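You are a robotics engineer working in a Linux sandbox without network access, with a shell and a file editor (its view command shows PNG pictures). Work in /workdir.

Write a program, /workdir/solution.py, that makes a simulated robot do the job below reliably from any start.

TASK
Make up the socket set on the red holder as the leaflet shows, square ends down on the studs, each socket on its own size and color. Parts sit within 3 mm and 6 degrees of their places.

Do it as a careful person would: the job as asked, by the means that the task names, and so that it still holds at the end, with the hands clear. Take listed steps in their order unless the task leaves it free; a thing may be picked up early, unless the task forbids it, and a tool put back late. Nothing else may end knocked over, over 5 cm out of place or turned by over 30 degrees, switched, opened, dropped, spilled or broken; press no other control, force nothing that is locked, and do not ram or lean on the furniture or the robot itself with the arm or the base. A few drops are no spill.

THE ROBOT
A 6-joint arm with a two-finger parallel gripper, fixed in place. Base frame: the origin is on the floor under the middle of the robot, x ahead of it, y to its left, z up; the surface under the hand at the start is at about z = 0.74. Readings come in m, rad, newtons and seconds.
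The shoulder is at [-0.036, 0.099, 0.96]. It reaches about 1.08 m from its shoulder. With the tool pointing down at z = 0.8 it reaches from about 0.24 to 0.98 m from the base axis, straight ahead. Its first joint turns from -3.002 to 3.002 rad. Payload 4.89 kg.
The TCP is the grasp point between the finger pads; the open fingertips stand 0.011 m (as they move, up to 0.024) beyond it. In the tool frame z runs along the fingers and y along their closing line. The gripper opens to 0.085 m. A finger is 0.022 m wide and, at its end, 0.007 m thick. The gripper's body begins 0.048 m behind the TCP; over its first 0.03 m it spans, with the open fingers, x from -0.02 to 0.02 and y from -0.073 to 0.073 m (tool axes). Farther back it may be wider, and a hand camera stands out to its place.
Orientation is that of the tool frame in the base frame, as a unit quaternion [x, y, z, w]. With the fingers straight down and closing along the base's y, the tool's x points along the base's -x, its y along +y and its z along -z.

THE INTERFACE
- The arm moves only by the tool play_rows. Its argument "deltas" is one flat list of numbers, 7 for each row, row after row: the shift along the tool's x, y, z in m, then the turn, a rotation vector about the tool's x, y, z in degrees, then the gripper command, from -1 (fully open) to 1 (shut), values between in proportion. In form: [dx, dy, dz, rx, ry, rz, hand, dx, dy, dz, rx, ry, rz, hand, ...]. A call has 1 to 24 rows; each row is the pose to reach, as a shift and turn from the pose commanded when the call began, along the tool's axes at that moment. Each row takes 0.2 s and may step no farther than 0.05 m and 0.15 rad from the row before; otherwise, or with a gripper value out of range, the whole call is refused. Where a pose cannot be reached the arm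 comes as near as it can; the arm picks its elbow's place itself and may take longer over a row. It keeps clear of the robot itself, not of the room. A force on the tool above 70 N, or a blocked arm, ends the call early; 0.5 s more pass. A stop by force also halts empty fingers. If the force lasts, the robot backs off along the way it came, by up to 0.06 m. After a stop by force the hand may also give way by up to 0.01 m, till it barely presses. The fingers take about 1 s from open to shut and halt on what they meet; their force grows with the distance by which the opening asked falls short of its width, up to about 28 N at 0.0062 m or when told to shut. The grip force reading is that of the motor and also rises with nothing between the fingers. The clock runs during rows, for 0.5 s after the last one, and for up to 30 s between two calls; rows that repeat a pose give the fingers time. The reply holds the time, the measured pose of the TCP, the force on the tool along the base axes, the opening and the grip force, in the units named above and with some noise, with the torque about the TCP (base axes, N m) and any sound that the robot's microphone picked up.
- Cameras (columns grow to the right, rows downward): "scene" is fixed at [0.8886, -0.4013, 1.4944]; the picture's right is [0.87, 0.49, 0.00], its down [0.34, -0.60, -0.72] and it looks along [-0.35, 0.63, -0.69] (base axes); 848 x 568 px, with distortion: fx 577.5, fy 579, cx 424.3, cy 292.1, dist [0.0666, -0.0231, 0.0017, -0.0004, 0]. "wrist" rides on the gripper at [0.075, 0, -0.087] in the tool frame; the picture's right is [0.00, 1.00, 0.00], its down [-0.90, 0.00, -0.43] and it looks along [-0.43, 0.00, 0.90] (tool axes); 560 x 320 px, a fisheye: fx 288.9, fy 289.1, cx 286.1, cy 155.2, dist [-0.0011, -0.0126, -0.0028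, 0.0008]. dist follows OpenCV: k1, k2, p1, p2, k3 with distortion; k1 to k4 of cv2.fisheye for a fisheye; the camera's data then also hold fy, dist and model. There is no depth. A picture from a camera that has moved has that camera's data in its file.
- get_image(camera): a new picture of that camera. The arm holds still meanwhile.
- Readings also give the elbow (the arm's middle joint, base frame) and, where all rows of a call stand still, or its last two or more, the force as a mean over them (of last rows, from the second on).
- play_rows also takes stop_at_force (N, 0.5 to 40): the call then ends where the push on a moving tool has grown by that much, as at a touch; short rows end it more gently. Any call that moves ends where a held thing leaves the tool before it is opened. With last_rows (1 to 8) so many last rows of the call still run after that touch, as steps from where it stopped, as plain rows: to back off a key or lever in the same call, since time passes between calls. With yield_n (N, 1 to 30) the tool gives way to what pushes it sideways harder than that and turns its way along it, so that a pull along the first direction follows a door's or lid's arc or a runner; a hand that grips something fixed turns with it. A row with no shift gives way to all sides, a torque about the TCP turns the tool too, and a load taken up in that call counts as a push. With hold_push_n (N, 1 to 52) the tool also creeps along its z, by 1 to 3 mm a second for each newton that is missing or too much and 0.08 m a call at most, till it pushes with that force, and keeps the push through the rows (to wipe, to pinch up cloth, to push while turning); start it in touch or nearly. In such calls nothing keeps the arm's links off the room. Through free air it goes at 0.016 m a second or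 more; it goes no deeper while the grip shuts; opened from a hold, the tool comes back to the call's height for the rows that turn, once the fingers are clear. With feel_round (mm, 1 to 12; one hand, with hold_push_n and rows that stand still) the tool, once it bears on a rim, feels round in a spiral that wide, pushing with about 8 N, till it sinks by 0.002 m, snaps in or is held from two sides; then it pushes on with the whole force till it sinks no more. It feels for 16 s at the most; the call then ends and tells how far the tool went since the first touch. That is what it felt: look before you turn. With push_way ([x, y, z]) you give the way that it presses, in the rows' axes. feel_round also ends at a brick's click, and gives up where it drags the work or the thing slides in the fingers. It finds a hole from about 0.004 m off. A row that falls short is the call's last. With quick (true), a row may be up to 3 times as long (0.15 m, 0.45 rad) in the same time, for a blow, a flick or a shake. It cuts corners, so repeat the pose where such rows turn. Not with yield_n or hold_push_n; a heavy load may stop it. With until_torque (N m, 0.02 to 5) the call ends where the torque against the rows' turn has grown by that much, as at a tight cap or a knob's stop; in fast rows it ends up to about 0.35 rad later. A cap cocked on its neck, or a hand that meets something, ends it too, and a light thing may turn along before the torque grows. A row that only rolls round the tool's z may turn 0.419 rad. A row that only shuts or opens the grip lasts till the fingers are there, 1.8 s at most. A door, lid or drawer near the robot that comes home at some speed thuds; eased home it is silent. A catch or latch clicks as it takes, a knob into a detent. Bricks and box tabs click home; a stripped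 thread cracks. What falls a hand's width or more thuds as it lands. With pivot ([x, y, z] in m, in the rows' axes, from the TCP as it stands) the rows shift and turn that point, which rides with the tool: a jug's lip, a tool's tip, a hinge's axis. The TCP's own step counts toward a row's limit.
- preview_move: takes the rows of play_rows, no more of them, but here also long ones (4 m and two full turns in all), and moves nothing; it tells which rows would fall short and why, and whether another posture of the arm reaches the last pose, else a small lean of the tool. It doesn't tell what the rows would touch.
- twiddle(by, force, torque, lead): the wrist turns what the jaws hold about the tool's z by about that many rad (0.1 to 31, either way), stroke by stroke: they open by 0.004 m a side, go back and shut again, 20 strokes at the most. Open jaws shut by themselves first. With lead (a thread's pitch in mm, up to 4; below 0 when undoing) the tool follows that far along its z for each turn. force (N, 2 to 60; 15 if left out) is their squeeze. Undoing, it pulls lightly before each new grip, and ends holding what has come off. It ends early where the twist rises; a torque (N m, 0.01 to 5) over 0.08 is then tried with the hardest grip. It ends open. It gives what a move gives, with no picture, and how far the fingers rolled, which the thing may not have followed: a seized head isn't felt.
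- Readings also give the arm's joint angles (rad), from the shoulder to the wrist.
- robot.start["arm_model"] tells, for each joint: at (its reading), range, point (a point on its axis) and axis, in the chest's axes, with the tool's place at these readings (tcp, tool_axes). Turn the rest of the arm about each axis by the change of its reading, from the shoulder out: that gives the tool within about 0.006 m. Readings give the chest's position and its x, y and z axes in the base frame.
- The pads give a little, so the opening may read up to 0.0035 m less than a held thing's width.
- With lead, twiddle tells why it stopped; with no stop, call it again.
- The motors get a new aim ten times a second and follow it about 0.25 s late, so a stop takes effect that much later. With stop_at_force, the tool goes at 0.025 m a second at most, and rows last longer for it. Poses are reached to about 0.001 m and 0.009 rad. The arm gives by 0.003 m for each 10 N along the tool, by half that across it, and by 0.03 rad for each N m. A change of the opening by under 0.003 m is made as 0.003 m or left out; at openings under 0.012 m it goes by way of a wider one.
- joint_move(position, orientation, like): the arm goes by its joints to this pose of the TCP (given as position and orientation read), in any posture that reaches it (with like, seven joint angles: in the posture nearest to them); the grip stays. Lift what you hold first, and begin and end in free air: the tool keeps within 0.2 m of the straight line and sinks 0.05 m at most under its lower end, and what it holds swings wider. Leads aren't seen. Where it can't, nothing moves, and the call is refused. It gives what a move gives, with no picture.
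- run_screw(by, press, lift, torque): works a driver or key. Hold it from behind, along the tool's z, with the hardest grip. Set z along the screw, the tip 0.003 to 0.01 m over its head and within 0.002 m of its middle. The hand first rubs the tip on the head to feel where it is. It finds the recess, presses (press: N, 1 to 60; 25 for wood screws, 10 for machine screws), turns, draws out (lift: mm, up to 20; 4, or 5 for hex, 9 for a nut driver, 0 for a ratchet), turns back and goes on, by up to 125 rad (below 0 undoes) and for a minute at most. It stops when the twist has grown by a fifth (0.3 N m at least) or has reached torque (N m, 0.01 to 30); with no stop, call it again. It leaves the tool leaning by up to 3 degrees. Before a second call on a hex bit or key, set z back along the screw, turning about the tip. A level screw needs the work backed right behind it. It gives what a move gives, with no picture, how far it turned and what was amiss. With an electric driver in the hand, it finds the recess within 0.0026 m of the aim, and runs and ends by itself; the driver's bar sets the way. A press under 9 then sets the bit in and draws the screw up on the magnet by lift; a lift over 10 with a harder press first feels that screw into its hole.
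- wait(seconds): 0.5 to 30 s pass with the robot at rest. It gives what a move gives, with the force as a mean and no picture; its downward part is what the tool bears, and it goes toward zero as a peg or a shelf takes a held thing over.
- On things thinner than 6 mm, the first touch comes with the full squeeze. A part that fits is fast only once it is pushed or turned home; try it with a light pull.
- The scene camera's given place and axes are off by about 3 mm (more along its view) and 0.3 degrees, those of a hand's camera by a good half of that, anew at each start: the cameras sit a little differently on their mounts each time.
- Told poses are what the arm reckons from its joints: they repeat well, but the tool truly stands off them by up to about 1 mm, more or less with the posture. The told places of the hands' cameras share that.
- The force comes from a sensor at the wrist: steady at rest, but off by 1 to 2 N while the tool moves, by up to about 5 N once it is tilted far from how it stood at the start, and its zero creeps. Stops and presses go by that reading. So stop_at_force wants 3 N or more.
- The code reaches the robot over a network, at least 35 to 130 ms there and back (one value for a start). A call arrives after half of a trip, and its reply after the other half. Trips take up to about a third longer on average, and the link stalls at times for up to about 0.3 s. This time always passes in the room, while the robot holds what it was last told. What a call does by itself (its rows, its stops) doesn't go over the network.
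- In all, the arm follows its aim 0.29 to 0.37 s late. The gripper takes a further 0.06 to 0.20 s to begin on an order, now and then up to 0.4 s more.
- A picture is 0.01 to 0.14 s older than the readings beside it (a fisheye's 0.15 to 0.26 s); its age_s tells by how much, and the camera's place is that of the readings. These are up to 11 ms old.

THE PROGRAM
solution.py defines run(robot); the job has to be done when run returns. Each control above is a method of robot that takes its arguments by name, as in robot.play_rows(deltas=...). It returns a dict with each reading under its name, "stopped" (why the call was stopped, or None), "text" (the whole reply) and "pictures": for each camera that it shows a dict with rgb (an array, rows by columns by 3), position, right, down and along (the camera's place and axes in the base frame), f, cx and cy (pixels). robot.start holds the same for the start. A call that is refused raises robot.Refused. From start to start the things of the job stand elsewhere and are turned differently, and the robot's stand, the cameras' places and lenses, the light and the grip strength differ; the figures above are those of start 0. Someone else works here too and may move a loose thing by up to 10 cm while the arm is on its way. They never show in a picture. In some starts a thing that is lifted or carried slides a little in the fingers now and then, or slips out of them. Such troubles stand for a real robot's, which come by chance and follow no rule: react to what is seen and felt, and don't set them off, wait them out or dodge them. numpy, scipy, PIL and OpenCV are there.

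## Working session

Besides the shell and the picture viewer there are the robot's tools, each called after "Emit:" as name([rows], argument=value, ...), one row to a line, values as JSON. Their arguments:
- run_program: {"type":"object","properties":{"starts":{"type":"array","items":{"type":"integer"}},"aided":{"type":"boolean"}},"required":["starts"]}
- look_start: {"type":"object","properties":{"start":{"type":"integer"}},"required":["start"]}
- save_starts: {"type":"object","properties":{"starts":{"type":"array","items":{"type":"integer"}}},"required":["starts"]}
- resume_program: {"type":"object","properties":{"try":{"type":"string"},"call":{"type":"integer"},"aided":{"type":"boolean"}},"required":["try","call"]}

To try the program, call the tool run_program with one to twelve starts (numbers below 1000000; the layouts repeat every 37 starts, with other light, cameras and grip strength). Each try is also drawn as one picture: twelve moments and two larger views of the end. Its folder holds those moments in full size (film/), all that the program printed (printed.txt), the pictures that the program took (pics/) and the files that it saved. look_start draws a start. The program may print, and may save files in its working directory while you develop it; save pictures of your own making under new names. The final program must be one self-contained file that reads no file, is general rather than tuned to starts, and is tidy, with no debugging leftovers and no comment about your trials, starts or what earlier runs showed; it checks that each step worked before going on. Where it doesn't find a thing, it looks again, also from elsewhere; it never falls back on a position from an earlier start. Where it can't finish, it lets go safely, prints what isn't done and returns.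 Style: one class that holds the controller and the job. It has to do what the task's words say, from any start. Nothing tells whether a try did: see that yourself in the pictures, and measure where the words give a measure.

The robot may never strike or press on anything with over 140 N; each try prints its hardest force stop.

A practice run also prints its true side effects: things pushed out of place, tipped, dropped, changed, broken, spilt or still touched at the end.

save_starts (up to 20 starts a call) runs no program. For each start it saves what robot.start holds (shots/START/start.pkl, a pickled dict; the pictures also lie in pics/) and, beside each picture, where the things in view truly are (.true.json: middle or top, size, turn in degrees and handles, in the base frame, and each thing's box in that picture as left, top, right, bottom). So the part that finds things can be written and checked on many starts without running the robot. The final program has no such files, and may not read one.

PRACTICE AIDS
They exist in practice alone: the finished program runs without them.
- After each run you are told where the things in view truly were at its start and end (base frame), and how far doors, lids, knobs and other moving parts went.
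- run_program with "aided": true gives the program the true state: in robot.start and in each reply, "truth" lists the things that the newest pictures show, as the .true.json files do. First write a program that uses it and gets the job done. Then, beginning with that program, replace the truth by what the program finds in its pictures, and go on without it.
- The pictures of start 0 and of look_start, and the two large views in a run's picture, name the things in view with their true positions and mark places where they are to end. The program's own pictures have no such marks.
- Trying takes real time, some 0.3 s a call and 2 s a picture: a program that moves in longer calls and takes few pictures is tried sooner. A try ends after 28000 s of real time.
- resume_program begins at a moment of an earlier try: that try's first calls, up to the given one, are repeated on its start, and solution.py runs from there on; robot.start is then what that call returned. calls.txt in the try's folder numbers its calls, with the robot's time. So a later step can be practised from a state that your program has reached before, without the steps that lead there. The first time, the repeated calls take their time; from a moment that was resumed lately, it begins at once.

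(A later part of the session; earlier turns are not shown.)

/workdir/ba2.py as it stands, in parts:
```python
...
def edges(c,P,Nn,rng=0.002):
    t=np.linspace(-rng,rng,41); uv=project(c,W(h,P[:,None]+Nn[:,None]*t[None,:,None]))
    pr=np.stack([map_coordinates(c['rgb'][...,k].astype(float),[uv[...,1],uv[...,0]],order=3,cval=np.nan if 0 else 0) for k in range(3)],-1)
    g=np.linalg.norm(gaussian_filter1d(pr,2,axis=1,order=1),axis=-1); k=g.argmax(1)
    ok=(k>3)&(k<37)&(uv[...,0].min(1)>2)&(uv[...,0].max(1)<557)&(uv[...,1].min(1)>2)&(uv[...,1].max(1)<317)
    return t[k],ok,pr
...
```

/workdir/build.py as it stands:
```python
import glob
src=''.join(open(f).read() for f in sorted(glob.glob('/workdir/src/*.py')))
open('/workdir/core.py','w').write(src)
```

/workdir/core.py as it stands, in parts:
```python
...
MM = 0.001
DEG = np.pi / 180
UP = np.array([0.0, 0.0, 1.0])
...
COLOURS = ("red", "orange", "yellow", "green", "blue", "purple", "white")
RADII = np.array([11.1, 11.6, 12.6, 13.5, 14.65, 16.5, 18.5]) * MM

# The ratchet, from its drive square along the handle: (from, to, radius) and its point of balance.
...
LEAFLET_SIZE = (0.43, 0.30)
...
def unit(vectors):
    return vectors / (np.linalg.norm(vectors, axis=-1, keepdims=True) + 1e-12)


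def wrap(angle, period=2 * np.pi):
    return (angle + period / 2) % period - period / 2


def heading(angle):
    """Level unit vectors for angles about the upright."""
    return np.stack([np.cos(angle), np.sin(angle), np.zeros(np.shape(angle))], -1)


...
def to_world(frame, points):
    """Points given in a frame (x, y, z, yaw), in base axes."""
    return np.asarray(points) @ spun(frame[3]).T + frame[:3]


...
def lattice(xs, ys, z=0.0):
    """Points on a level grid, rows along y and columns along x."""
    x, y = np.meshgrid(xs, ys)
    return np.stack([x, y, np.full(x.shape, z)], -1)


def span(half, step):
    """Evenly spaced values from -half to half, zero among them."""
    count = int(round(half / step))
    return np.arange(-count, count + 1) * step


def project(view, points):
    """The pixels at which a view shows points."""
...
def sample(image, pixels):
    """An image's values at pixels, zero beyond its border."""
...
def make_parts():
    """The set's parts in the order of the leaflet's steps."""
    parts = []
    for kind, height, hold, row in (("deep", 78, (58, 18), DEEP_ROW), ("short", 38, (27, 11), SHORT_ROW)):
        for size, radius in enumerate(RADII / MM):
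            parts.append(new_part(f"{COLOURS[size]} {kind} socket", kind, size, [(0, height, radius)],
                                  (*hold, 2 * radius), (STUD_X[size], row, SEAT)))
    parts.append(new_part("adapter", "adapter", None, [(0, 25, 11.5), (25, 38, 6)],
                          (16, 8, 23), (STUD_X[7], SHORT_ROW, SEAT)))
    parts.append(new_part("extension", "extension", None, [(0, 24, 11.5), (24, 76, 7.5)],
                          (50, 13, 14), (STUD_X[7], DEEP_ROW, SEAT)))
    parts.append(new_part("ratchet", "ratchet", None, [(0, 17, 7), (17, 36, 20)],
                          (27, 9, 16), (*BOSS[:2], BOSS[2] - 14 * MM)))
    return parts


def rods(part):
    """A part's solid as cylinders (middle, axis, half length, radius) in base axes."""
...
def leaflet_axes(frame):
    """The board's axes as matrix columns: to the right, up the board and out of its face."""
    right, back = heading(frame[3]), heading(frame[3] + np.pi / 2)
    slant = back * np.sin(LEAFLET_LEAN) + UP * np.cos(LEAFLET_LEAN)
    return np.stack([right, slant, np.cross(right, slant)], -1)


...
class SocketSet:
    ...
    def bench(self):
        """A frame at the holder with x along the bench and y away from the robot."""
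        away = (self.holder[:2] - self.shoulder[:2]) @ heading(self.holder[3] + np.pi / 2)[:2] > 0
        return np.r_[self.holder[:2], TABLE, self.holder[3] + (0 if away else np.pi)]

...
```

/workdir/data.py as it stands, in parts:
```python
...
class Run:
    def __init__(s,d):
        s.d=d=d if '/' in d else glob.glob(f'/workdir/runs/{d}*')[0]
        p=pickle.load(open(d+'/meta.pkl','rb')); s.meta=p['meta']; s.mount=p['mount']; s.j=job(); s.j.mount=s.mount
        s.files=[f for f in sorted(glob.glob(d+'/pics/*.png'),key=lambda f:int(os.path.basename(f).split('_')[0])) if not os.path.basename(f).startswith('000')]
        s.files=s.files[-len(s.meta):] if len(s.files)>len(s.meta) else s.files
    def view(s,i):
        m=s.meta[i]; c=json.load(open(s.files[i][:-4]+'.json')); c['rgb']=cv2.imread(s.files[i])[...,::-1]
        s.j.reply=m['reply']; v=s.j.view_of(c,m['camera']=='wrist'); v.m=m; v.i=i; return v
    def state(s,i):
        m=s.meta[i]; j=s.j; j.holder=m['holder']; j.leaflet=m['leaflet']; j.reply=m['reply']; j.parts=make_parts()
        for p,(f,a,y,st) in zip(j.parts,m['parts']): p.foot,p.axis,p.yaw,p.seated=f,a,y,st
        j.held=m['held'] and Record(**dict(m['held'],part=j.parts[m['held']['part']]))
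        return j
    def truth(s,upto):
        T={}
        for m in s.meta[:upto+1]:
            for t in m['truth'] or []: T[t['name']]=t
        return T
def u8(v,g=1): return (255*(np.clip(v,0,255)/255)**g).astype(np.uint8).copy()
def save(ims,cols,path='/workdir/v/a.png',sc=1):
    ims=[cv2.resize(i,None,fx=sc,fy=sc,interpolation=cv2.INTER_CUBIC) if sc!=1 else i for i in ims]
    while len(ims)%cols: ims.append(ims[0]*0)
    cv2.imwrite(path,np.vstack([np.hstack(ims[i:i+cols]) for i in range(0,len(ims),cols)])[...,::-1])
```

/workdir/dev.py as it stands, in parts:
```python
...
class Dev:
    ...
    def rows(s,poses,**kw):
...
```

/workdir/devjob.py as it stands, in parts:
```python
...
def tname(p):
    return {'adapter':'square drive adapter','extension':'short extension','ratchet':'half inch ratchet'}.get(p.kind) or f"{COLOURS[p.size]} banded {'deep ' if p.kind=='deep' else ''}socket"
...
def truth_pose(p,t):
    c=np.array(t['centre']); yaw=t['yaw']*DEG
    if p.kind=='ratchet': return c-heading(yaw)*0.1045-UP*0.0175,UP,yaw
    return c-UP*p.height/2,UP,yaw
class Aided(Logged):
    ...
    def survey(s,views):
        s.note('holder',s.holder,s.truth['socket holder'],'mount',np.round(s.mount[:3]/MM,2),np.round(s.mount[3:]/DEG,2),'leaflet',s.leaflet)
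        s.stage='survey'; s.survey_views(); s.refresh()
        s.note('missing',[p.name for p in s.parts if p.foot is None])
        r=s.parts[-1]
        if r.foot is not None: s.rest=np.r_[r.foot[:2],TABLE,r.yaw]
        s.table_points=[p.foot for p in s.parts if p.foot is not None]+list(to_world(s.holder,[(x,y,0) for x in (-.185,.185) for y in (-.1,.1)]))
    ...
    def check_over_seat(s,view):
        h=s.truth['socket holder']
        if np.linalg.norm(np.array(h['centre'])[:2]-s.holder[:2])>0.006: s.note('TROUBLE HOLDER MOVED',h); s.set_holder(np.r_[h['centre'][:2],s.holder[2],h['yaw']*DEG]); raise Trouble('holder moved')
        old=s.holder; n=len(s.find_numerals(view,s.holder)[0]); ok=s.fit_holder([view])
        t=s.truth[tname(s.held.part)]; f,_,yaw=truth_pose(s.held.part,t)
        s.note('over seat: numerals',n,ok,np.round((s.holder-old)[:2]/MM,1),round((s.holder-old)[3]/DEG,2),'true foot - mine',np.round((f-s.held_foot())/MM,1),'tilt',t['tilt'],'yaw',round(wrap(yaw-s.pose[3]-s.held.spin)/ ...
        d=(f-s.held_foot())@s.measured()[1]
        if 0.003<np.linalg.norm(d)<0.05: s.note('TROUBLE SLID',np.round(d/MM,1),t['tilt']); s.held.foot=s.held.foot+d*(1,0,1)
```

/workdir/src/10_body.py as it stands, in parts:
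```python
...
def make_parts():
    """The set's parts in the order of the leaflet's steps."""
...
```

```bash
cd /workdir; f(){ cut -c1-200 runs/$1/log.txt | sed 's/ socket//; s/over seat: numerals/OS/' | sed -n "$2"; }; for r in 1 3 6 12; do head -1 runs/013_start$r/log.txt | sed 's/{.*centre/ /; s/, .size.*mount/ mount/' | cut -c1-150; done; echo; grep -n "purple deep" runs/013_start3/log.txt | head -1;  f 013_start3 '/-- purple deep/,/Traceback/p' | head -32; echo; f 013_start6 '/-- orange deep/,/-- yellow/p'; echo;  f 013_start12 '/-- red short/,/-- orange short/p;/-- green short/,/-- purple short/p'; cat runs/013*/log.txt | grep grip | awk '{print $4,$5,$NF}' | sort | uniq -c | tr '\n' ';'
```

```text
[9 24s] holder [0.7005 0.3285 0.7401 5.4563]  ': [0.702, 0.328, 0.759] mount [ 0.17 -1.1   3.68] [-0.12 -0.   -0.01] leaflet [0.8029 0.4934 0.74   5.5
[9 24s] holder [0.7409 0.2576 0.7401 5.5245]  ': [0.741, 0.259, 0.759] mount [ 0.95 -2.49  2.28] [-0.22  0.02 -0.01] leaflet [0.7961 0.4713 0.74   5.4
[8 22s] holder [0.735  0.2813 0.7401 2.3526]  ': [0.735, 0.282, 0.759] mount [ 0.68 -0.06  1.99] [-0.05  0.06 -0.06] leaflet [0.9179 0.2944 0.74   5.5
[9 24s] holder [0.7133 0.4181 0.7399 5.5478]  ': [0.714, 0.419, 0.759] mount [-2.17  1.02 -2.37] [-0.06  0.07  0.12] leaflet [0.8636 0.5415 0.74   5.4

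38:[116 252s] -- purple deep socket
[116 252s] -- purple deep
[120 259s] pick [0.638 0.542 0.803] [-4.  0.] room 0.04
[124 269s] grip purple deep 0.0328
[127 277s] OS 6 True [0.3 0. ] -0.01 true foot - mine [-0.2 -0.2 -0.1] tilt 0 yaw -0.8 w 0.0328
[129 281s] press 14.6 [-0.3, -0.8, 12.86]
[130 283s] press 6.0 [1.74, 1.33, -2.48]
[131 285s] press 4.7 [-2.67, 1.05, 8.87]
[132 288s] TROUBLE the purple deep did not go onto its seat
[133 290s] stand [0.6506 0.0748 0.74  ]
[134 290s] STOP stopped in row 8: the held thing left the tool; the commanded pose is now the measured one [0.0, 0.1, -0.1]
[134 292s] Traceback (most recent call last):

[42 92s] -- orange deep
[46 99s] pick [1.056 0.004 0.804] [-13.  24.] room 0.0289
[50 110s] grip orange deep 0.0236
[51 112s] stand [0.7657 0.0159 0.74  ]
[56 124s] -- orange deep
[60 130s] LYING {'name': 'orange banded deep', 'centre': [0.753, 0.017, 0.752], 'size': [0.023, 0.023, 0.078], 'yaw': 76.0, 'tilt': 90, 'foot_top_z': [0.735, 0.768]}
[60 130s] MOVED blue short [ 0.877 -0.009  0.74 ] [ 0.888 -0.011  0.74 ]
[64 140s] TROUBLE lying
[65 141s] -- yellow deep

[153 337s] -- red short
[157 344s] pick [0.471 0.343 0.78 ] [13.  0.] room 0.0189
[161 354s] grip red short 0.0
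[163 358s] TROUBLE the fingers shut to 0.0 mm on the red short
[164 360s] -- red short
[168 366s] MOVED red short [0.471 0.343 0.74 ] [0.539 0.286 0.74 ]
[168 366s] pick [0.539 0.286 0.78 ] [122.   0.] room 0.0189
[172 376s] grip red short 0.0221
[175 381s] OS 7 True [-0.5 -0.4] -0.02 true foot - mine [ 0.4 -0.1 -0.1] tilt 0 yaw -0.2 w 0.0221
[177 386s] press 6.2 [1.3, 1.8, -0.62]
[178 388s] press 0.0 [1.73, 3.03, 1.64]
[182 394s] after 7 True [1.3 1.1 0.1] 0 -1
[182 394s] -- orange short
[218 466s] -- green short
[222 473s] pick [0.458 0.776 0.78 ] [20.  0.] room 0.0191
[226 483s] grip green short 0.0269
[227 483s] STOP stopped in row 9: the held thing left the tool; the commanded pose is now the measured one [-0.1, 0.0, -0.5]
[227 485s] TROUBLE a move was stopped: stopped in row 9: the held thing left the tool; the commanded pose is now the measured one
[228 486s] -- green short
[230 486s] lost {'name': 'green banded', 'centre': [0.458, 0.776, 0.759], 'size': [0.027, 0.027, 0.038], 'yaw': 168.0, 'tilt': 0, 'foot_top_z': [0.74, 0.778]}
[234 492s] pick [0.458 0.776 0.78 ] [133.   0.] room 0.0191
[238 502s] grip green short 0.0269
[241 509s] OS 9 True [-0.3  0.1] 0.02 true foot - mine [ 0.3  0.6 -0.8] tilt 0 yaw 0.2 w 0.0269
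[243 513s] press 6.2 [1.49, 1.95, -0.98]
[244 515s] press 0.3 [0.29, 3.01, 4.24]
[248 522s] after 11 True [1.1 0.2 0.1] 0 0
[248 522s] -- blue short
[252 529s] pick [0.861 0.224 0.78 ] [-17.   0.] room 0.0193
[256 539s] grip blue short 0.0292
[259 545s] OS 8 True [ 0.5 -0.7] -0.05 true foot - mine [-1.1 -0.1  0. ] tilt 0 yaw 0.0 w 0.0292
[261 550s] press 7.0 [2.41, 4.05, 0.14]
[262 552s] press 0.4 [2.26, 4.73, 1.13]
[266 558s] after 9 True [1.3 0.7 0.1] 0 0
[266 558s] -- purple short
      3 adapter 0.0228 0.0228;      1 blue deep 0.0291;      2 blue deep 0.0292;      1 blue deep 0.0293;      1 blue short 0.0292;      1 blue short 0.0293;      1 blue short 0.0296;      2 green deep 0.0268;      1 green deep 0.0269;      1 green deep 0.027;      1 green short 0.0268;      2 green short 0.0269;      1 green short 0.027;      1 orange deep 0.0231;      2 orange deep 0.0232;      1 orange deep 0.0236;      1 orange short 0.0232;      2 orange short 0.0236;      1 purple deep 0.0327;      2 purple deep 0.0328;      1 purple deep 0.0329;      1 purple short 0.0327;      1 purple short 0.0328;      1 purple short 0.0329;      2 red deep 0.022;      2 red deep 0.0221;      1 red short 0.0;      2 red short 0.022;      1 red short 0.0221;      2 white deep 0.0368;      1 white deep 0.0369;      2 white short 0.0368;      1 white short 0.0369;      2 yellow deep 0.0247;      2 yellow deep 0.0248;      1 yellow short 0.0247;      2 yellow short 0.0248;
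```

```bash
cd /workdir; cat > t_look.py <<'E'
from data import *
import sys
kind=sys.argv[1]; rows=[]
for rn in sys.argv[2:]:
    r=Run(rn); 
    for p in make_parts():
        if p.kind!=kind or p.size not in (0,3,6): continue
        idx=[i for i,m in enumerate(r.meta) if m['stage']==p.name and not m['held']][:2]
        if len(idx)<2: continue
        T=r.truth(idx[1]); f,_,yaw=truth_pose(p,T[tname(p)]); f=f+np.r_[(r.meta[idx[0]]['holder'][:2]-T['socket holder']['centre'][:2]),0]
        row=[]
        for i in idx:
            v=r.view(i); fr=np.r_[f,yaw]
            top=sample(v.rgb,project(v,to_world(fr,lattice(span(.022,.00033),span(.022,.00033)[::-1],p.height))))
            a=np.arange(-180,180,1.25)*DEG; z=p.height-np.arange(len(top))*0.00025
            P=heading(a)[None]*p.radius+z[:,None,None]*UP
            side=sample(v.rgb,project(v,to_world(fr,P))); vis=(heading(a+yaw)@unit((v.position-f)*(1,1,0)))>0.1
            side[:,~vis]=0
            row+=[top,side]
        rows.append(u8(np.hstack(row),.6))
save(rows,2)
E
python t_look.py short 012 013_start1 013_start6 013_start12; cp v/a.png v/b.png; python t_look.py deep 012 013_start1 013_start6 013_start12
```

```text
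(no output)
```

View /workdir/v/b.png

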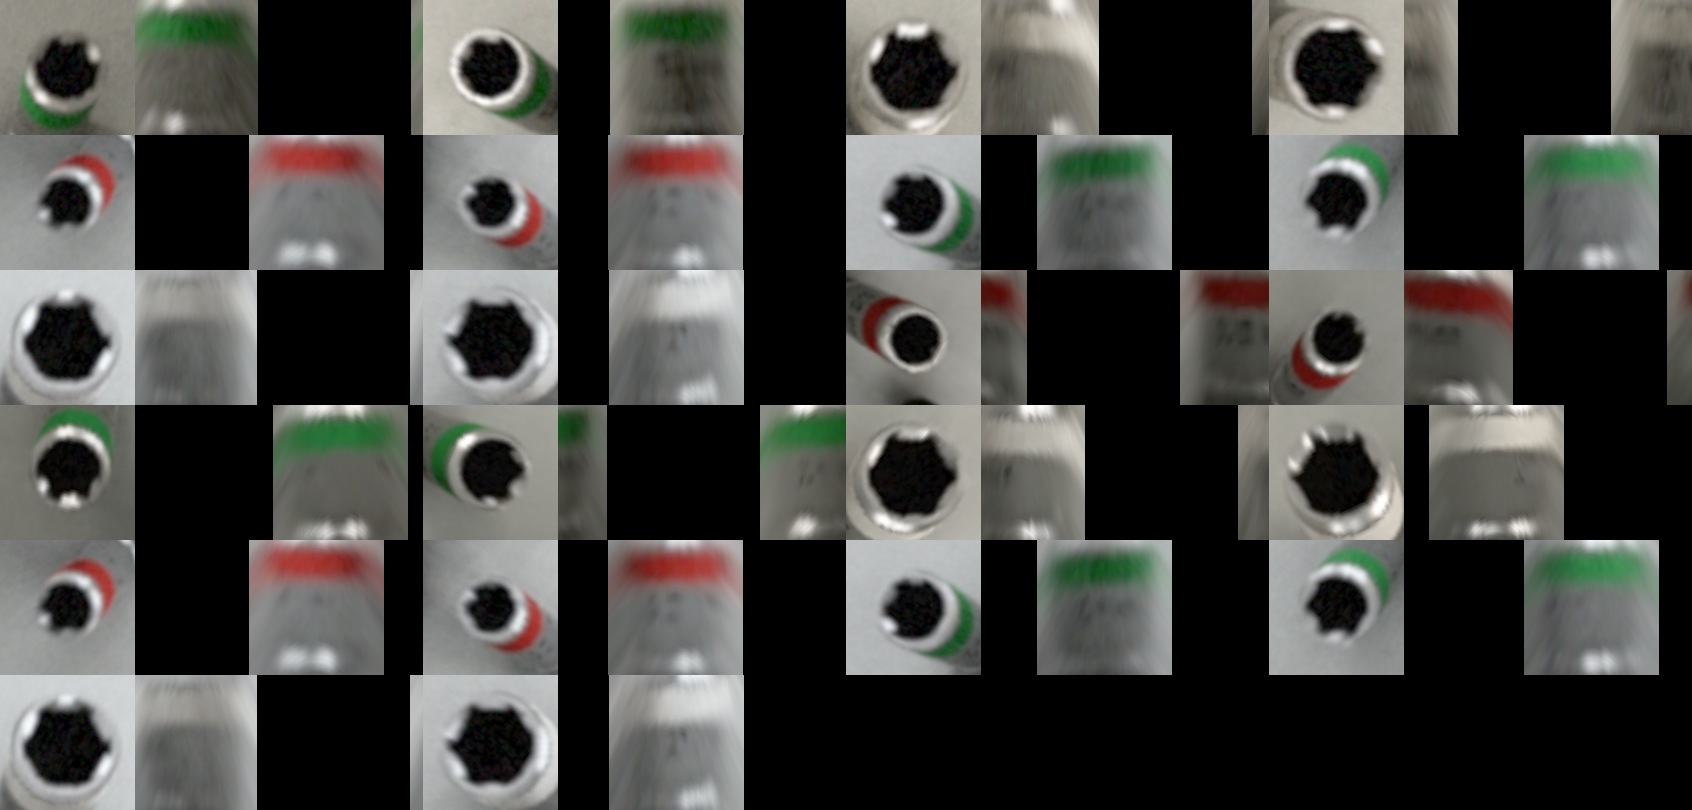

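View /workdir/v/a.png

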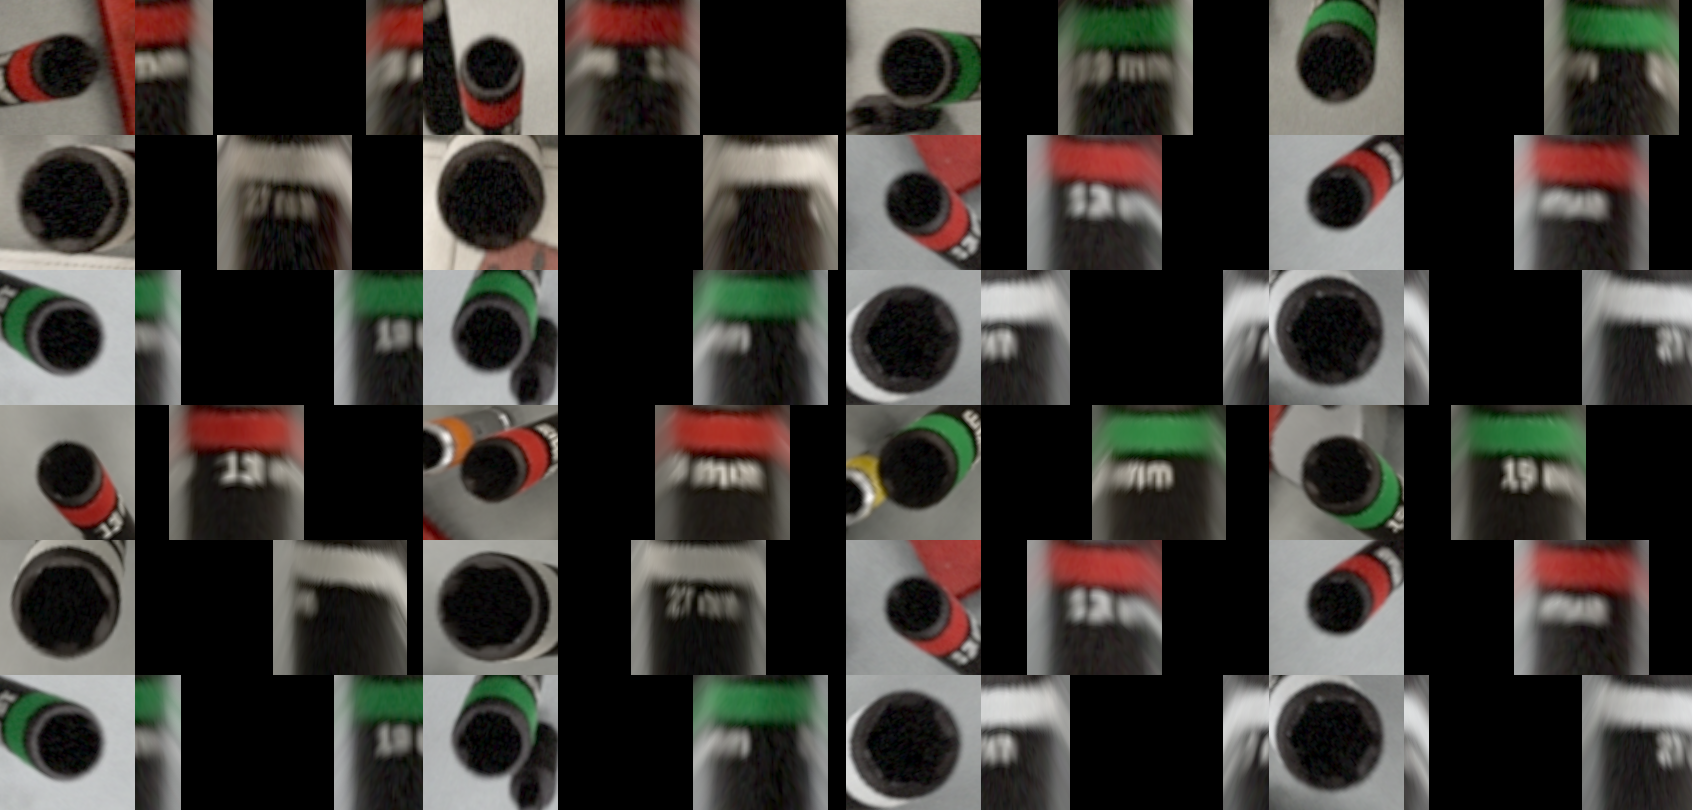

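```bash
cd /workdir; sed -i "s#glob.glob(f'/workdir/runs/{d}\*')\[0\]#(glob.glob(f'/workdir/runs/{d}')+glob.glob(f'/workdir/runs/{d}_*'))[0]#" data.py; cat > t_col.py <<'E'
from data import *
# band colours, darkness levels and table colour
for rn in ['012','013_start1','013_start3','013_start6','013_start12']:
    r=Run(rn); out=[]
    v=r.view(1); h=r.meta[12]['holder']
    tabs=[]
    for i in range(12):
        v=r.view(i); rgb=v.rgb[v.free>0]; s=rgb.max(1)-rgb.min(1); g=rgb.mean(1); k=(s<0.25*g)&(g>40); tabs.append(np.median(rgb[k],0))
    print(rn,'table',np.round(np.median(tabs,0)),'levels',np.round(np.array(tabs).mean(1)))
    for p in make_parts()[:14]:
        idx=[i for i,m in enumerate(r.meta) if m['stage']==p.name and not m['held']][:2]
        if len(idx)<2: continue
        T=r.truth(idx[1]); f,_,yaw=truth_pose(p,T[tname(p)]); f=f+np.r_[(h[:2]-T['socket holder']['centre'][:2]),0]
        v=r.view(idx[1]); t=unit((v.position-f)*(1,1,0)); a=np.arctan2(t[1],t[0])+span(30,5)*DEG
        rgb=v.rgb[v.free>0]; s=rgb.max(1)-rgb.min(1); g=rgb.mean(1); k=(s<0.25*g)&(g>40); tab=np.median(rgb[k],0)
        c=sample(v.rgb,project(v,f+heading(a)*p.radius+UP*(p.height-0.0063))).mean(0)/tab
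        b=sample(v.rgb,project(v,f+heading(a)*p.radius+UP*(0.012))).mean(0)/tab
        d=sample(v.rgb,project(v,f+heading(a)*0.002+UP*p.height)).mean(0)/tab
        hsv=cv2.cvtColor(np.float32(c).reshape(1,1,3),cv2.COLOR_RGB2HSV)[0,0]
        out.append(f"{p.name[:3]}{p.kind[0]} h{hsv[0]:.0f} s{hsv[1]:.2f} v{hsv[2]:.2f} b{b.mean():.2f} d{d.mean():.2f}")
    print(' | '.join(out))
E
python t_col.py
```

```text
012 table [139. 135. 120.] levels [116. 142. 143. 149. 104. 100. 113. 113. 148. 146. 129. 134.]
redd h1 s0.93 v0.50 b0.02 d0.02 | orad h16 s0.96 v0.53 b0.02 d0.00 | yeld h44 s0.94 v0.63 b0.02 d0.01 | gred h131 s0.84 v0.71 b0.05 d0.02 | blud h229 s0.93 v0.47 b0.03 d0.01 | purd h272 s0.84 v0.61 b0.04 d0.01 | whid h359 s0.04 v1.41 b0.04 d0.02 | oras h22 s0.92 v1.26 b0.49 d0.01 | yels h46 s0.93 v1.04 b0.37 d0.01 | gres h122 s0.86 v0.23 b0.19 d0.01 | blus h229 s0.92 v0.46 b0.34 d0.01 | purs h271 s0.78 v0.61 b0.42 d0.00 | whis h40 s0.12 v0.55 b0.21 d0.02
013_start1 table [146. 141. 130.] levels [115. 153. 151. 137. 122. 129. 117. 116. 141. 161. 145. 148.]
redd h2 s0.94 v0.48 b0.04 d0.02 | orad h22 s0.93 v1.18 b0.06 d0.01 | yeld h49 s0.87 v1.19 b0.06 d0.01 | gred h131 s0.80 v0.81 b0.05 d0.02 | blud h226 s0.90 v0.93 b0.05 d0.01 | purd h273 s0.81 v0.49 b0.03 d0.01 | whid h292 s0.02 v1.83 b0.08 d0.02 | reds h2 s0.92 v0.79 b0.42 d0.01 | oras h16 s0.96 v0.47 b0.34 d0.01 | yels h48 s0.89 v1.44 b0.47 d0.02 | gres h124 s0.83 v0.28 b0.22 d0.00 | blus h233 s0.94 v0.26 b0.23 d0.01 | purs h272 s0.82 v0.49 b0.36 d0.01 | whis h28 s0.05 v0.90 b0.40 d0.01
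013_start3 table [144. 137. 124.] levels [123. 149. 133. 149. 136. 109. 121. 129. 145. 155. 160. 134.]
redd h2 s0.94 v0.61 b0.03 d0.02 | orad h21 s0.94 v1.23 b0.04 d0.02 | yeld h50 s0.88 v1.45 b0.06 d0.01 | gred h131 s0.80 v0.78 b0.03 d0.01 | blud h226 s0.90 v0.80 b0.03 d0.01 | purd h272 s0.79 v0.99 b0.04 d0.01
013_start6 table [118. 116. 107.] levels [109. 118. 102. 146.  94.  92. 102.  95. 132. 137. 120. 127.]
redd h2 s0.91 v1.15 b0.05 d0.01 | orad h17 s0.97 v0.57 b0.02 d0.00 | yeld h49 s0.89 v1.44 b0.06 d0.01 | gred h133 s0.84 v0.73 b0.05 d0.01 | blud h232 s0.95 v0.44 b0.02 d0.01 | purd h271 s0.85 v0.52 b0.04 d0.02 | whid h45 s0.05 v0.81 b0.02 d0.00 | reds h1 s0.95 v0.48 b0.28 d0.02 | oras h20 s0.95 v1.13 b0.38 d0.01 | yels h47 s0.91 v1.27 b0.44 d0.01 | gres h128 s0.85 v0.45 b0.33 d0.01 | blus h227 s0.92 v0.63 b0.38 d0.01 | purs h271 s0.82 v0.66 b0.23 d0.01 | whis h355 s0.03 v1.33 b0.41 d0.01
013_start12 table [148. 150. 150.] levels [144. 168. 137. 141. 138. 139. 146. 153. 170. 180. 155. 157.]
redd h2 s0.90 v0.85 b0.04 d0.01 | orad h18 s0.95 v0.63 b0.02 d0.01 | yeld h47 s0.91 v0.68 b0.02 d0.01 | gred h132 s0.83 v0.45 b0.04 d0.00 | blud h226 s0.87 v1.24 b0.12 d0.01 | purd h270 s0.80 v0.48 b0.03 d0.01 | whid h6 s0.03 v1.50 b0.13 d0.00 | reds h2 s0.88 v0.82 b0.47 d0.00 | oras h22 s0.87 v1.02 b0.46 d0.01 | yels h46 s0.90 v0.55 b0.24 d0.00 | gres h133 s0.77 v0.63 b0.43 d0.01 | blus h226 s0.86 v0.76 b0.41 d0.01 | purs h272 s0.83 v0.25 b0.24 d0.01 | whis h13 s0.02 v1.06 b0.40 d0.00
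```

```bash
cd /workdir; python - <<'E'
s=open('src/00_head.py').read()
s=s.replace('''RADII = np.array([11.1, 11.6, 12.6, 13.5, 14.65, 16.5, 18.5]) * MM
''','''HUES = (2, 20, 47, 130, 228, 271, None)
RADII = np.array([11.2, 11.8, 12.6, 13.6, 14.8, 16.6, 18.6]) * MM
BORES = np.array([13, 15, 17, 19, 21, 24, 27]) * MM
BAND = np.array([10.5, 2.0]) * MM
''')
open('src/00_head.py','w').write(s)
E
cat > src/45_score.py <<'E'

    # ---- How well a part in some pose explains the pictures ----

    def prepare(self, view, without=()):
        """Adds a view's colours relative to the table's, and the depth of the known solids in it."""
        if not hasattr(view, "tones"):
            pixels = project(view, to_world(self.bench(), lattice(span(0.5, 0.01), span(0.2, 0.01))))
            rgb = sample(view.rgb, pixels)[sample(view.free, pixels) > 0.99]
            plain = rgb[(np.ptp(rgb, axis=1) < 0.3 * rgb.mean(1)) & (rgb.mean(1) > 35)]
            table = np.median(plain if len(plain) > 30 else view.rgb[view.free > 0], 0)
            view.tones = cv2.GaussianBlur(view.rgb / table.astype(np.float32), (0, 0), 0.6)
        view.depth = np.where(view.free > 0, 9, 0).astype(np.float32)
        ring = np.linspace(0, 2 * np.pi, 12, endpoint=False)[:, None]
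        shapes = []
        for middle, axis, half, radius in (rod for part in self.parts for rod in (
                rods(part) if part.foot is not None and not any(part is other for other in without) else ())):
            across = unit(np.cross(axis, (0.3, 0.5, 0.1)))
            circle = radius * (across * np.cos(ring) + np.cross(axis, across) * np.sin(ring))
            shapes.append(middle + np.vstack([circle + axis * half, circle - axis * half]))
        if self.leaflet is not None:
            shapes += [self.leaflet[:3] + lattice((left, left + 0.043), np.linspace(0, LEAFLET_SIZE[1], 6)).reshape(-1, 3)
                       @ leaflet_axes(self.leaflet).T for left in np.linspace(-0.5, 0.4, 10) * LEAFLET_SIZE[0]]
        for corners in shapes:
            if (unit(corners - view.position) @ view.axes[2]).min() > 0.2:
                cover = np.full(view.depth.shape, 9, np.float32)
                distance = np.linalg.norm(corners - view.position, axis=1).mean()
                cv2.fillConvexPoly(cover, cv2.convexHull(np.round(project(view, corners)).astype(np.int32)), distance)
                view.depth = np.minimum(view.depth, cover)
        return view

    @staticmethod
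    def darkness(tones):
        return np.clip((0.22 - tones.max(-1)) / 0.1, 0, 1)

    @staticmethod
    def colour_match(tones, size):
        """How much tones look like the band of a size."""
        hue, saturation, value = np.moveaxis(cv2.cvtColor(
            np.float32(tones).reshape(1, -1, 3), cv2.COLOR_RGB2HSV).reshape(tones.shape), -1, 0)
        if HUES[size] is None:
            return np.clip((0.3 - saturation) / 0.12, 0, 1) * np.clip((value - 0.25) / 0.2, 0, 1)
        slack = (7, 7, 12, 30, 16, 16)[size]
        return (np.clip(2 - np.abs(wrap(hue - HUES[size], 360)) / slack, 0, 1)
                * np.clip((saturation - 0.25) / 0.3, 0, 1) * np.clip((value - 0.08) / 0.08, 0, 1))

    def cues(self, part, feet, axes, view, slack):
        """What one view shows of a part at many poses: for each cue, its summed strength and weight."""
        feet, axes = np.float32(feet)[:, None], np.float32(axes)[:, None]
        to_camera = np.float32(view.position) - feet
        level = (to_camera * axes).sum(-1)
        off_axis = np.linalg.norm(to_camera - level[..., None] * axes, axis=-1) + 1e-9
        toward = (to_camera - level[..., None] * axes) / off_axis[..., None]
        sideways = np.cross(axes, toward)
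        distance = np.hypot(off_axis, level - part.height / 2)
        scale = view.focal[0] / distance
        step = np.maximum(slack * scale, 1.1)[..., None]

        def surface(height, radius, angle):
            height, angle = np.broadcast_arrays(np.float32(height) + 0 * level, np.float32(angle) + 0 * level)
            points = feet + axes * height[..., None] + radius * (
                toward * np.cos(angle)[..., None] + sideways * np.sin(angle)[..., None])
            pixels = project(view, points)
            return pixels, np.float32(sample(view.depth, pixels) > distance)

        def edge(height, radius, angle, turning=1, outline=False):
            pixels, seen = surface(height, radius, angle)
            run = np.diff(pixels, axis=1)
            length = np.linalg.norm(run, axis=-1) + 1e-6
            normal = np.stack([-run[..., 1], run[..., 0]], -1) / length[..., None] * np.asarray(turning)[..., None]
            middle = (pixels[:, 1:] + pixels[:, :-1]) / 2 + normal * (np.roll(run, 1, 1) - run)[..., :1] * 0
            inner, outer = sample(view.tones, middle - normal * step), sample(view.tones, middle + normal * step)
            weight = np.minimum(length, 8) * seen[:, 1:] * seen[:, :-1]
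            change = np.abs(outer - inner).max(-1)
            if outline:
                change = np.maximum(outer.max(-1) - inner.max(-1), 0)
            contrast = change / (np.maximum(inner, outer).max(-1) + 0.15)
            return np.array([(contrast / (contrast + soft) * (1 + soft) * weight).sum(1), weight.sum(1)])

        def area(height, radius, angle, measure, size):
            pixels, seen = surface(height, radius, angle)
            return np.array([(measure(sample(view.tones, pixels)) * seen).mean(1), seen.mean(1)]) * size[:, 0]

        def rim(radius):
            return np.arccos(np.minimum(radius / off_axis, 0.99))

        black = part.kind in ("deep", "adapter")
        soft = 0.6 if black else 0.15
        arc, slant = np.linspace(-1, 1, 8), off_axis / distance
        cues = {"left": 0, "right": 0, "ends": 0}
        for low, high, radius in part.profile:
            heights = np.linspace(low + 0.002, high - 0.001, 3 + int((high - low) / 0.014))
            cues["left"] += edge(heights, radius, rim(radius), 1, black)
            cues["right"] += edge(heights, radius, -rim(radius), -1, black)
        ends = [(0.0005, part.profile[0, 2] - 0.0003, -1), (part.profile[0, 1] - 0.0005, part.profile[0, 2] - 0.0003, 1)]
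        if part.kind == "extension":
            ends[1] = (part.height, part.profile[1, 2], 1)
        for height, radius, way in ends:
            facing = (level - height) * way > 0
            angle = np.where(facing, np.pi + arc * (np.pi - rim(radius)), arc * rim(radius))
            cues["ends"] += edge(height, radius, angle, np.where(facing, way, -way) * -1, black)
        wall = np.tile([-0.5, 0, 0.5], 3) * rim(part.radius)
        heights = np.repeat(np.array([0.15, 0.4, 0.65]) * min(part.profile[0, 1], part.height - 0.005), 3)
        if black:
            cues["body"] = area(heights, part.radius, wall, self.darkness, scale * (0.2 + slant))
        else:
            cues["body"] = area(heights, part.radius, wall, lambda tones: np.clip(
                (tones.min(-1) / (tones.max(-1) + 1e-3) - 0.15) / 0.25, 0, 1) * (1 - self.darkness(tones)), scale * slant)
        if part.size is not None:
            cues["band"] = area(part.height - BAND.mean(), part.radius, np.linspace(-0.7, 0.7, 7) * rim(part.radius),
                                lambda tones: self.colour_match(tones, part.size), (scale * slant) ** 2)
            cues["band edge"] = edge(part.height - BAND[0], part.radius, arc * 0.85 * rim(part.radius)) * slant[:, 0]
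            facing = np.clip((level - part.height) / distance - 0.3, 0, 1)
            bore = BORES[part.size] / 2
            cues["bore"] = area(part.height, 0.6 * bore, np.arange(6) * np.pi / 3, self.darkness, facing * scale * 3)
            if not black:
                cues["bore edge"] = edge(part.height + BORE_RISE, bore * BORE_GAIN + BORE_ADD, np.linspace(0, 2 * np.pi, 13), -1, True) * facing[:, 0] * 2
        return cues

    def likeness(self, part, feet, axes, views, slack, detail=False):
        """How well a part at each of many poses explains views, from 0 to 1; slack is the leeway for its edges."""
        feet, axes = np.broadcast_arrays(np.reshape(feet, (-1, 3)), np.reshape(axes, (-1, 3)))
        if len(feet) > 4000:
            return np.concatenate([self.likeness(part, feet[first:first + 4000], axes[first:first + 4000], views, slack)
                                   for first in range(0, len(feet), 4000)])
        totals = {}
        for view in views:
            for name, cue in self.cues(part, feet, axes, view, slack).items():
                totals[name] = totals.get(name, 0) + cue
        terms = {}
        for name, (strength, weight) in totals.items():
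            doubt = 0.15 if name in ("body", "band", "bore") else 4
            terms[name] = (strength + 0.45 * doubt) / (weight + doubt)
        if detail:
            return terms
        return np.exp(np.mean([np.log(0.04 + 0.96 * term) for term in terms.values()], 0))

    def polish(self, part, foot, axis, views, shifts, turns=(), reach=0.005):
        """The best pose near a given one, shifted along and turned about given directions; and its likeness."""
        shifts, turns = np.reshape(shifts, (-1, 3)), np.reshape(turns, (-1, 3))
        count = len(shifts) + len(turns)
        trials = np.random.default_rng(0).normal(size=(12 * count ** 2 + 8, count))
        trials = np.vstack([np.zeros(count), trials, -trials])
        middle, spread = foot + axis * part.height / 2, reach * 0.7
        while True:
            slack = max(spread * 0.8, 0.0009)
            middles = middle + trials[:, :len(shifts)] @ shifts * spread
            axes = unit(axis + np.cross(trials[:, len(shifts):] @ turns, axis) * spread * 2.5 / part.height)
            scores = self.likeness(part, middles - axes * part.height / 2, axes, views, slack)
            best = np.argsort(-scores)[:max(len(trials) // 12, 3)]
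            middle, axis, spread = middles[best].mean(0), unit(axes[best].mean(0)), spread * (0.6 if count < 4 else 0.75)
            if spread < 0.00025:
                foot = middle - axis * part.height / 2
                return foot, axis, self.likeness(part, foot, axis, views, 0.0015)[0]
E
cat >> src/00_head.py <<'E'


BORE_RISE, BORE_GAIN, BORE_ADD = 0, 1.08, 0.0003
E
python build.py; cat > t_fit.py <<'E'
from data import *
import core,time,sys
RUNS=['012','013_start1','013_start3','013_start6','013_start12']
def cases(runs=RUNS):
    for rn in runs:
        r=Run(rn)
        for k,p in enumerate(make_parts()[:16]):
            idx=[i for i,m in enumerate(r.meta) if m['stage']==p.name and not m['held']][:2]
            if len(idx)<2: continue
            T=r.truth(idx[1]); T0=r.truth(idx[0])
            if tname(p) not in T0 or T0[tname(p)]['centre']!=T[tname(p)]['centre']: continue
            f,_,yaw=truth_pose(p,T[tname(p)]); h=r.meta[12]['holder']
            j=r.state(idx[1]); p=j.parts[k]
            yield rn,j,p,[j.prepare(r.view(i),[p]) for i in idx],np.r_[f[:2],h[2]],yaw,h[:2]-T['socket holder']['centre'][:2]
if __name__=='__main__':
    res={}
    for rn,j,p,views,f,yaw,off in cases():
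        t=time.time(); g,_,sc=j.polish(p,f+(0.002,-0.002,0),UP,views,np.eye(3)[:2]); t=time.time()-t
        d=j.likeness(p,g,UP,views,0.0015,True)
        one=[j.polish(p,g,UP,[v],np.eye(3)[:2],reach=0.002)[0]-g for v in views]
        rad=[o@unit((g-v.position)*(1,1,0))/MM for o,v in zip(one,views)]
        if rn in sys.argv[1:] or p.size is None: print(rn[-7:],p.name[:12].ljust(12),np.round((g-f)[:2]/MM-off/MM,1),np.round(rad,1),round(sc,2),' '.join(f"{k[:2]}{k[-1]}{v[0]:.2f}" for k,v in d.items()),round(t,2))
        res.setdefault(p.kind,[]).append([*((g-f)[:2]/MM-off/MM),np.mean(rad),sc])
    for k,v in res.items(): v=np.array(v); print(k,len(v),'mean',v.mean(0).round(2),'sd',v.std(0).round(2),'min',v[:,3].min().round(2))
E
python t_fit.py 012
```

```text
012 red deep soc [ 0.  -0.7] [ 0.3 -0.5] 0.59 let0.80 rit0.49 ens0.04 boy0.98 bad1.00 bae0.75 boe1.00 0.06
012 orange deep  [-0.2  0.2] [-0.3 -0.3] 0.59 let0.81 rit0.81 ens0.01 boy1.00 bad1.00 bae0.78 boe1.00 0.06
012 yellow deep  [-0.8  0.8] [-0.1 -0.3] 0.59 let0.79 rit0.78 ens0.01 boy1.00 bad1.00 bae0.77 boe1.00 0.06
012 green deep s [ 0.7 -0.6] [-0.5 -0.7] 0.62 let0.73 rit0.72 ens0.05 boy0.99 bad1.00 bae0.72 boe1.00 0.06
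012 blue deep so [-0.3  0.6] [-0.4 -0. ] 0.68 let0.76 rit0.83 ens0.10 boy1.00 bad1.00 bae0.77 boe1.00 0.06
012 purple deep  [0.  0.1] [-0.9 -0.1] 0.62 let0.78 rit0.58 ens0.07 boy0.96 bad1.00 bae0.74 boe1.00 0.06
012 white deep s [-0.7 -0.6] [-0.9 -0.3] 0.53 let0.56 rit0.53 ens0.01 boy1.00 bad1.00 bae0.79 boe1.00 0.06
012 orange short [-0.8  1.3] [-3.   0.1] 0.6 let0.71 rit0.59 ens0.67 boy1.00 bad0.95 bae0.78 boe1.00 boe0.04 0.06
012 yellow short [-0.   0.7] [-0.8  0. ] 0.64 let0.60 rit0.68 ens0.62 boy0.97 bad0.99 bae0.78 boe0.92 boe0.11 0.06
012 green short  [0.3 2.6] [-1.   0.2] 0.65 let0.63 rit0.78 ens0.74 boy0.87 bad0.65 bae0.72 boe1.00 boe0.18 0.06
012 blue short s [-1.6  1.7] [-0.5 -0.6] 0.63 let0.70 rit0.58 ens0.72 boy0.86 bad0.71 bae0.72 boe1.00 boe0.13 0.04
012 purple short [-1.3  2.2] [-1.4  0.5] 0.65 let0.67 rit0.49 ens0.63 boy1.00 bad0.66 bae0.70 boe1.00 boe0.28 0.06
012 white short  [-0.1 -0.1] [-0.2 -2.4] 0.65 let0.70 rit0.59 ens0.59 boy0.88 bad1.00 bae0.72 boe1.00 boe0.15 0.06
012 adapter      [ 2.9 -2.8] [-0.2  0.2] 0.47 let0.45 rit0.45 ens0.45 boy0.45 0.04
012 extension    [-0.5  1. ] [-1.1 -0.8] 0.8 let0.84 rit0.84 ens0.56 boy0.98 0.04
_start1 adapter      [0.9 1.1] [1.6 0.2] 0.36 let0.59 rit0.61 ens0.01 boy0.89 0.04
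_start6 adapter      [ 0.7 -0.7] [2.  1.3] 0.41 let0.73 rit0.72 ens0.02 boy0.99 0.03
start12 adapter      [-0.3  0.1] [0.6 1.5] 0.39 let0.70 rit0.72 ens0.01 boy0.89 0.03
deep 34 mean [ 0.01 -0.05 -0.31  0.58] sd [0.48 0.42 0.29 0.03] min 0.53
short 27 mean [-0.45  1.15 -0.45  0.63] sd [0.86 1.07 0.54 0.03] min 0.56
adapter 4 mean [ 1.05 -0.57  0.9   0.41] sd [1.17 1.44 0.6  0.04] min 0.36
extension 1 mean [-0.46  1.02 -0.97  0.8 ] sd [0. 0. 0. 0.] min 0.8
```

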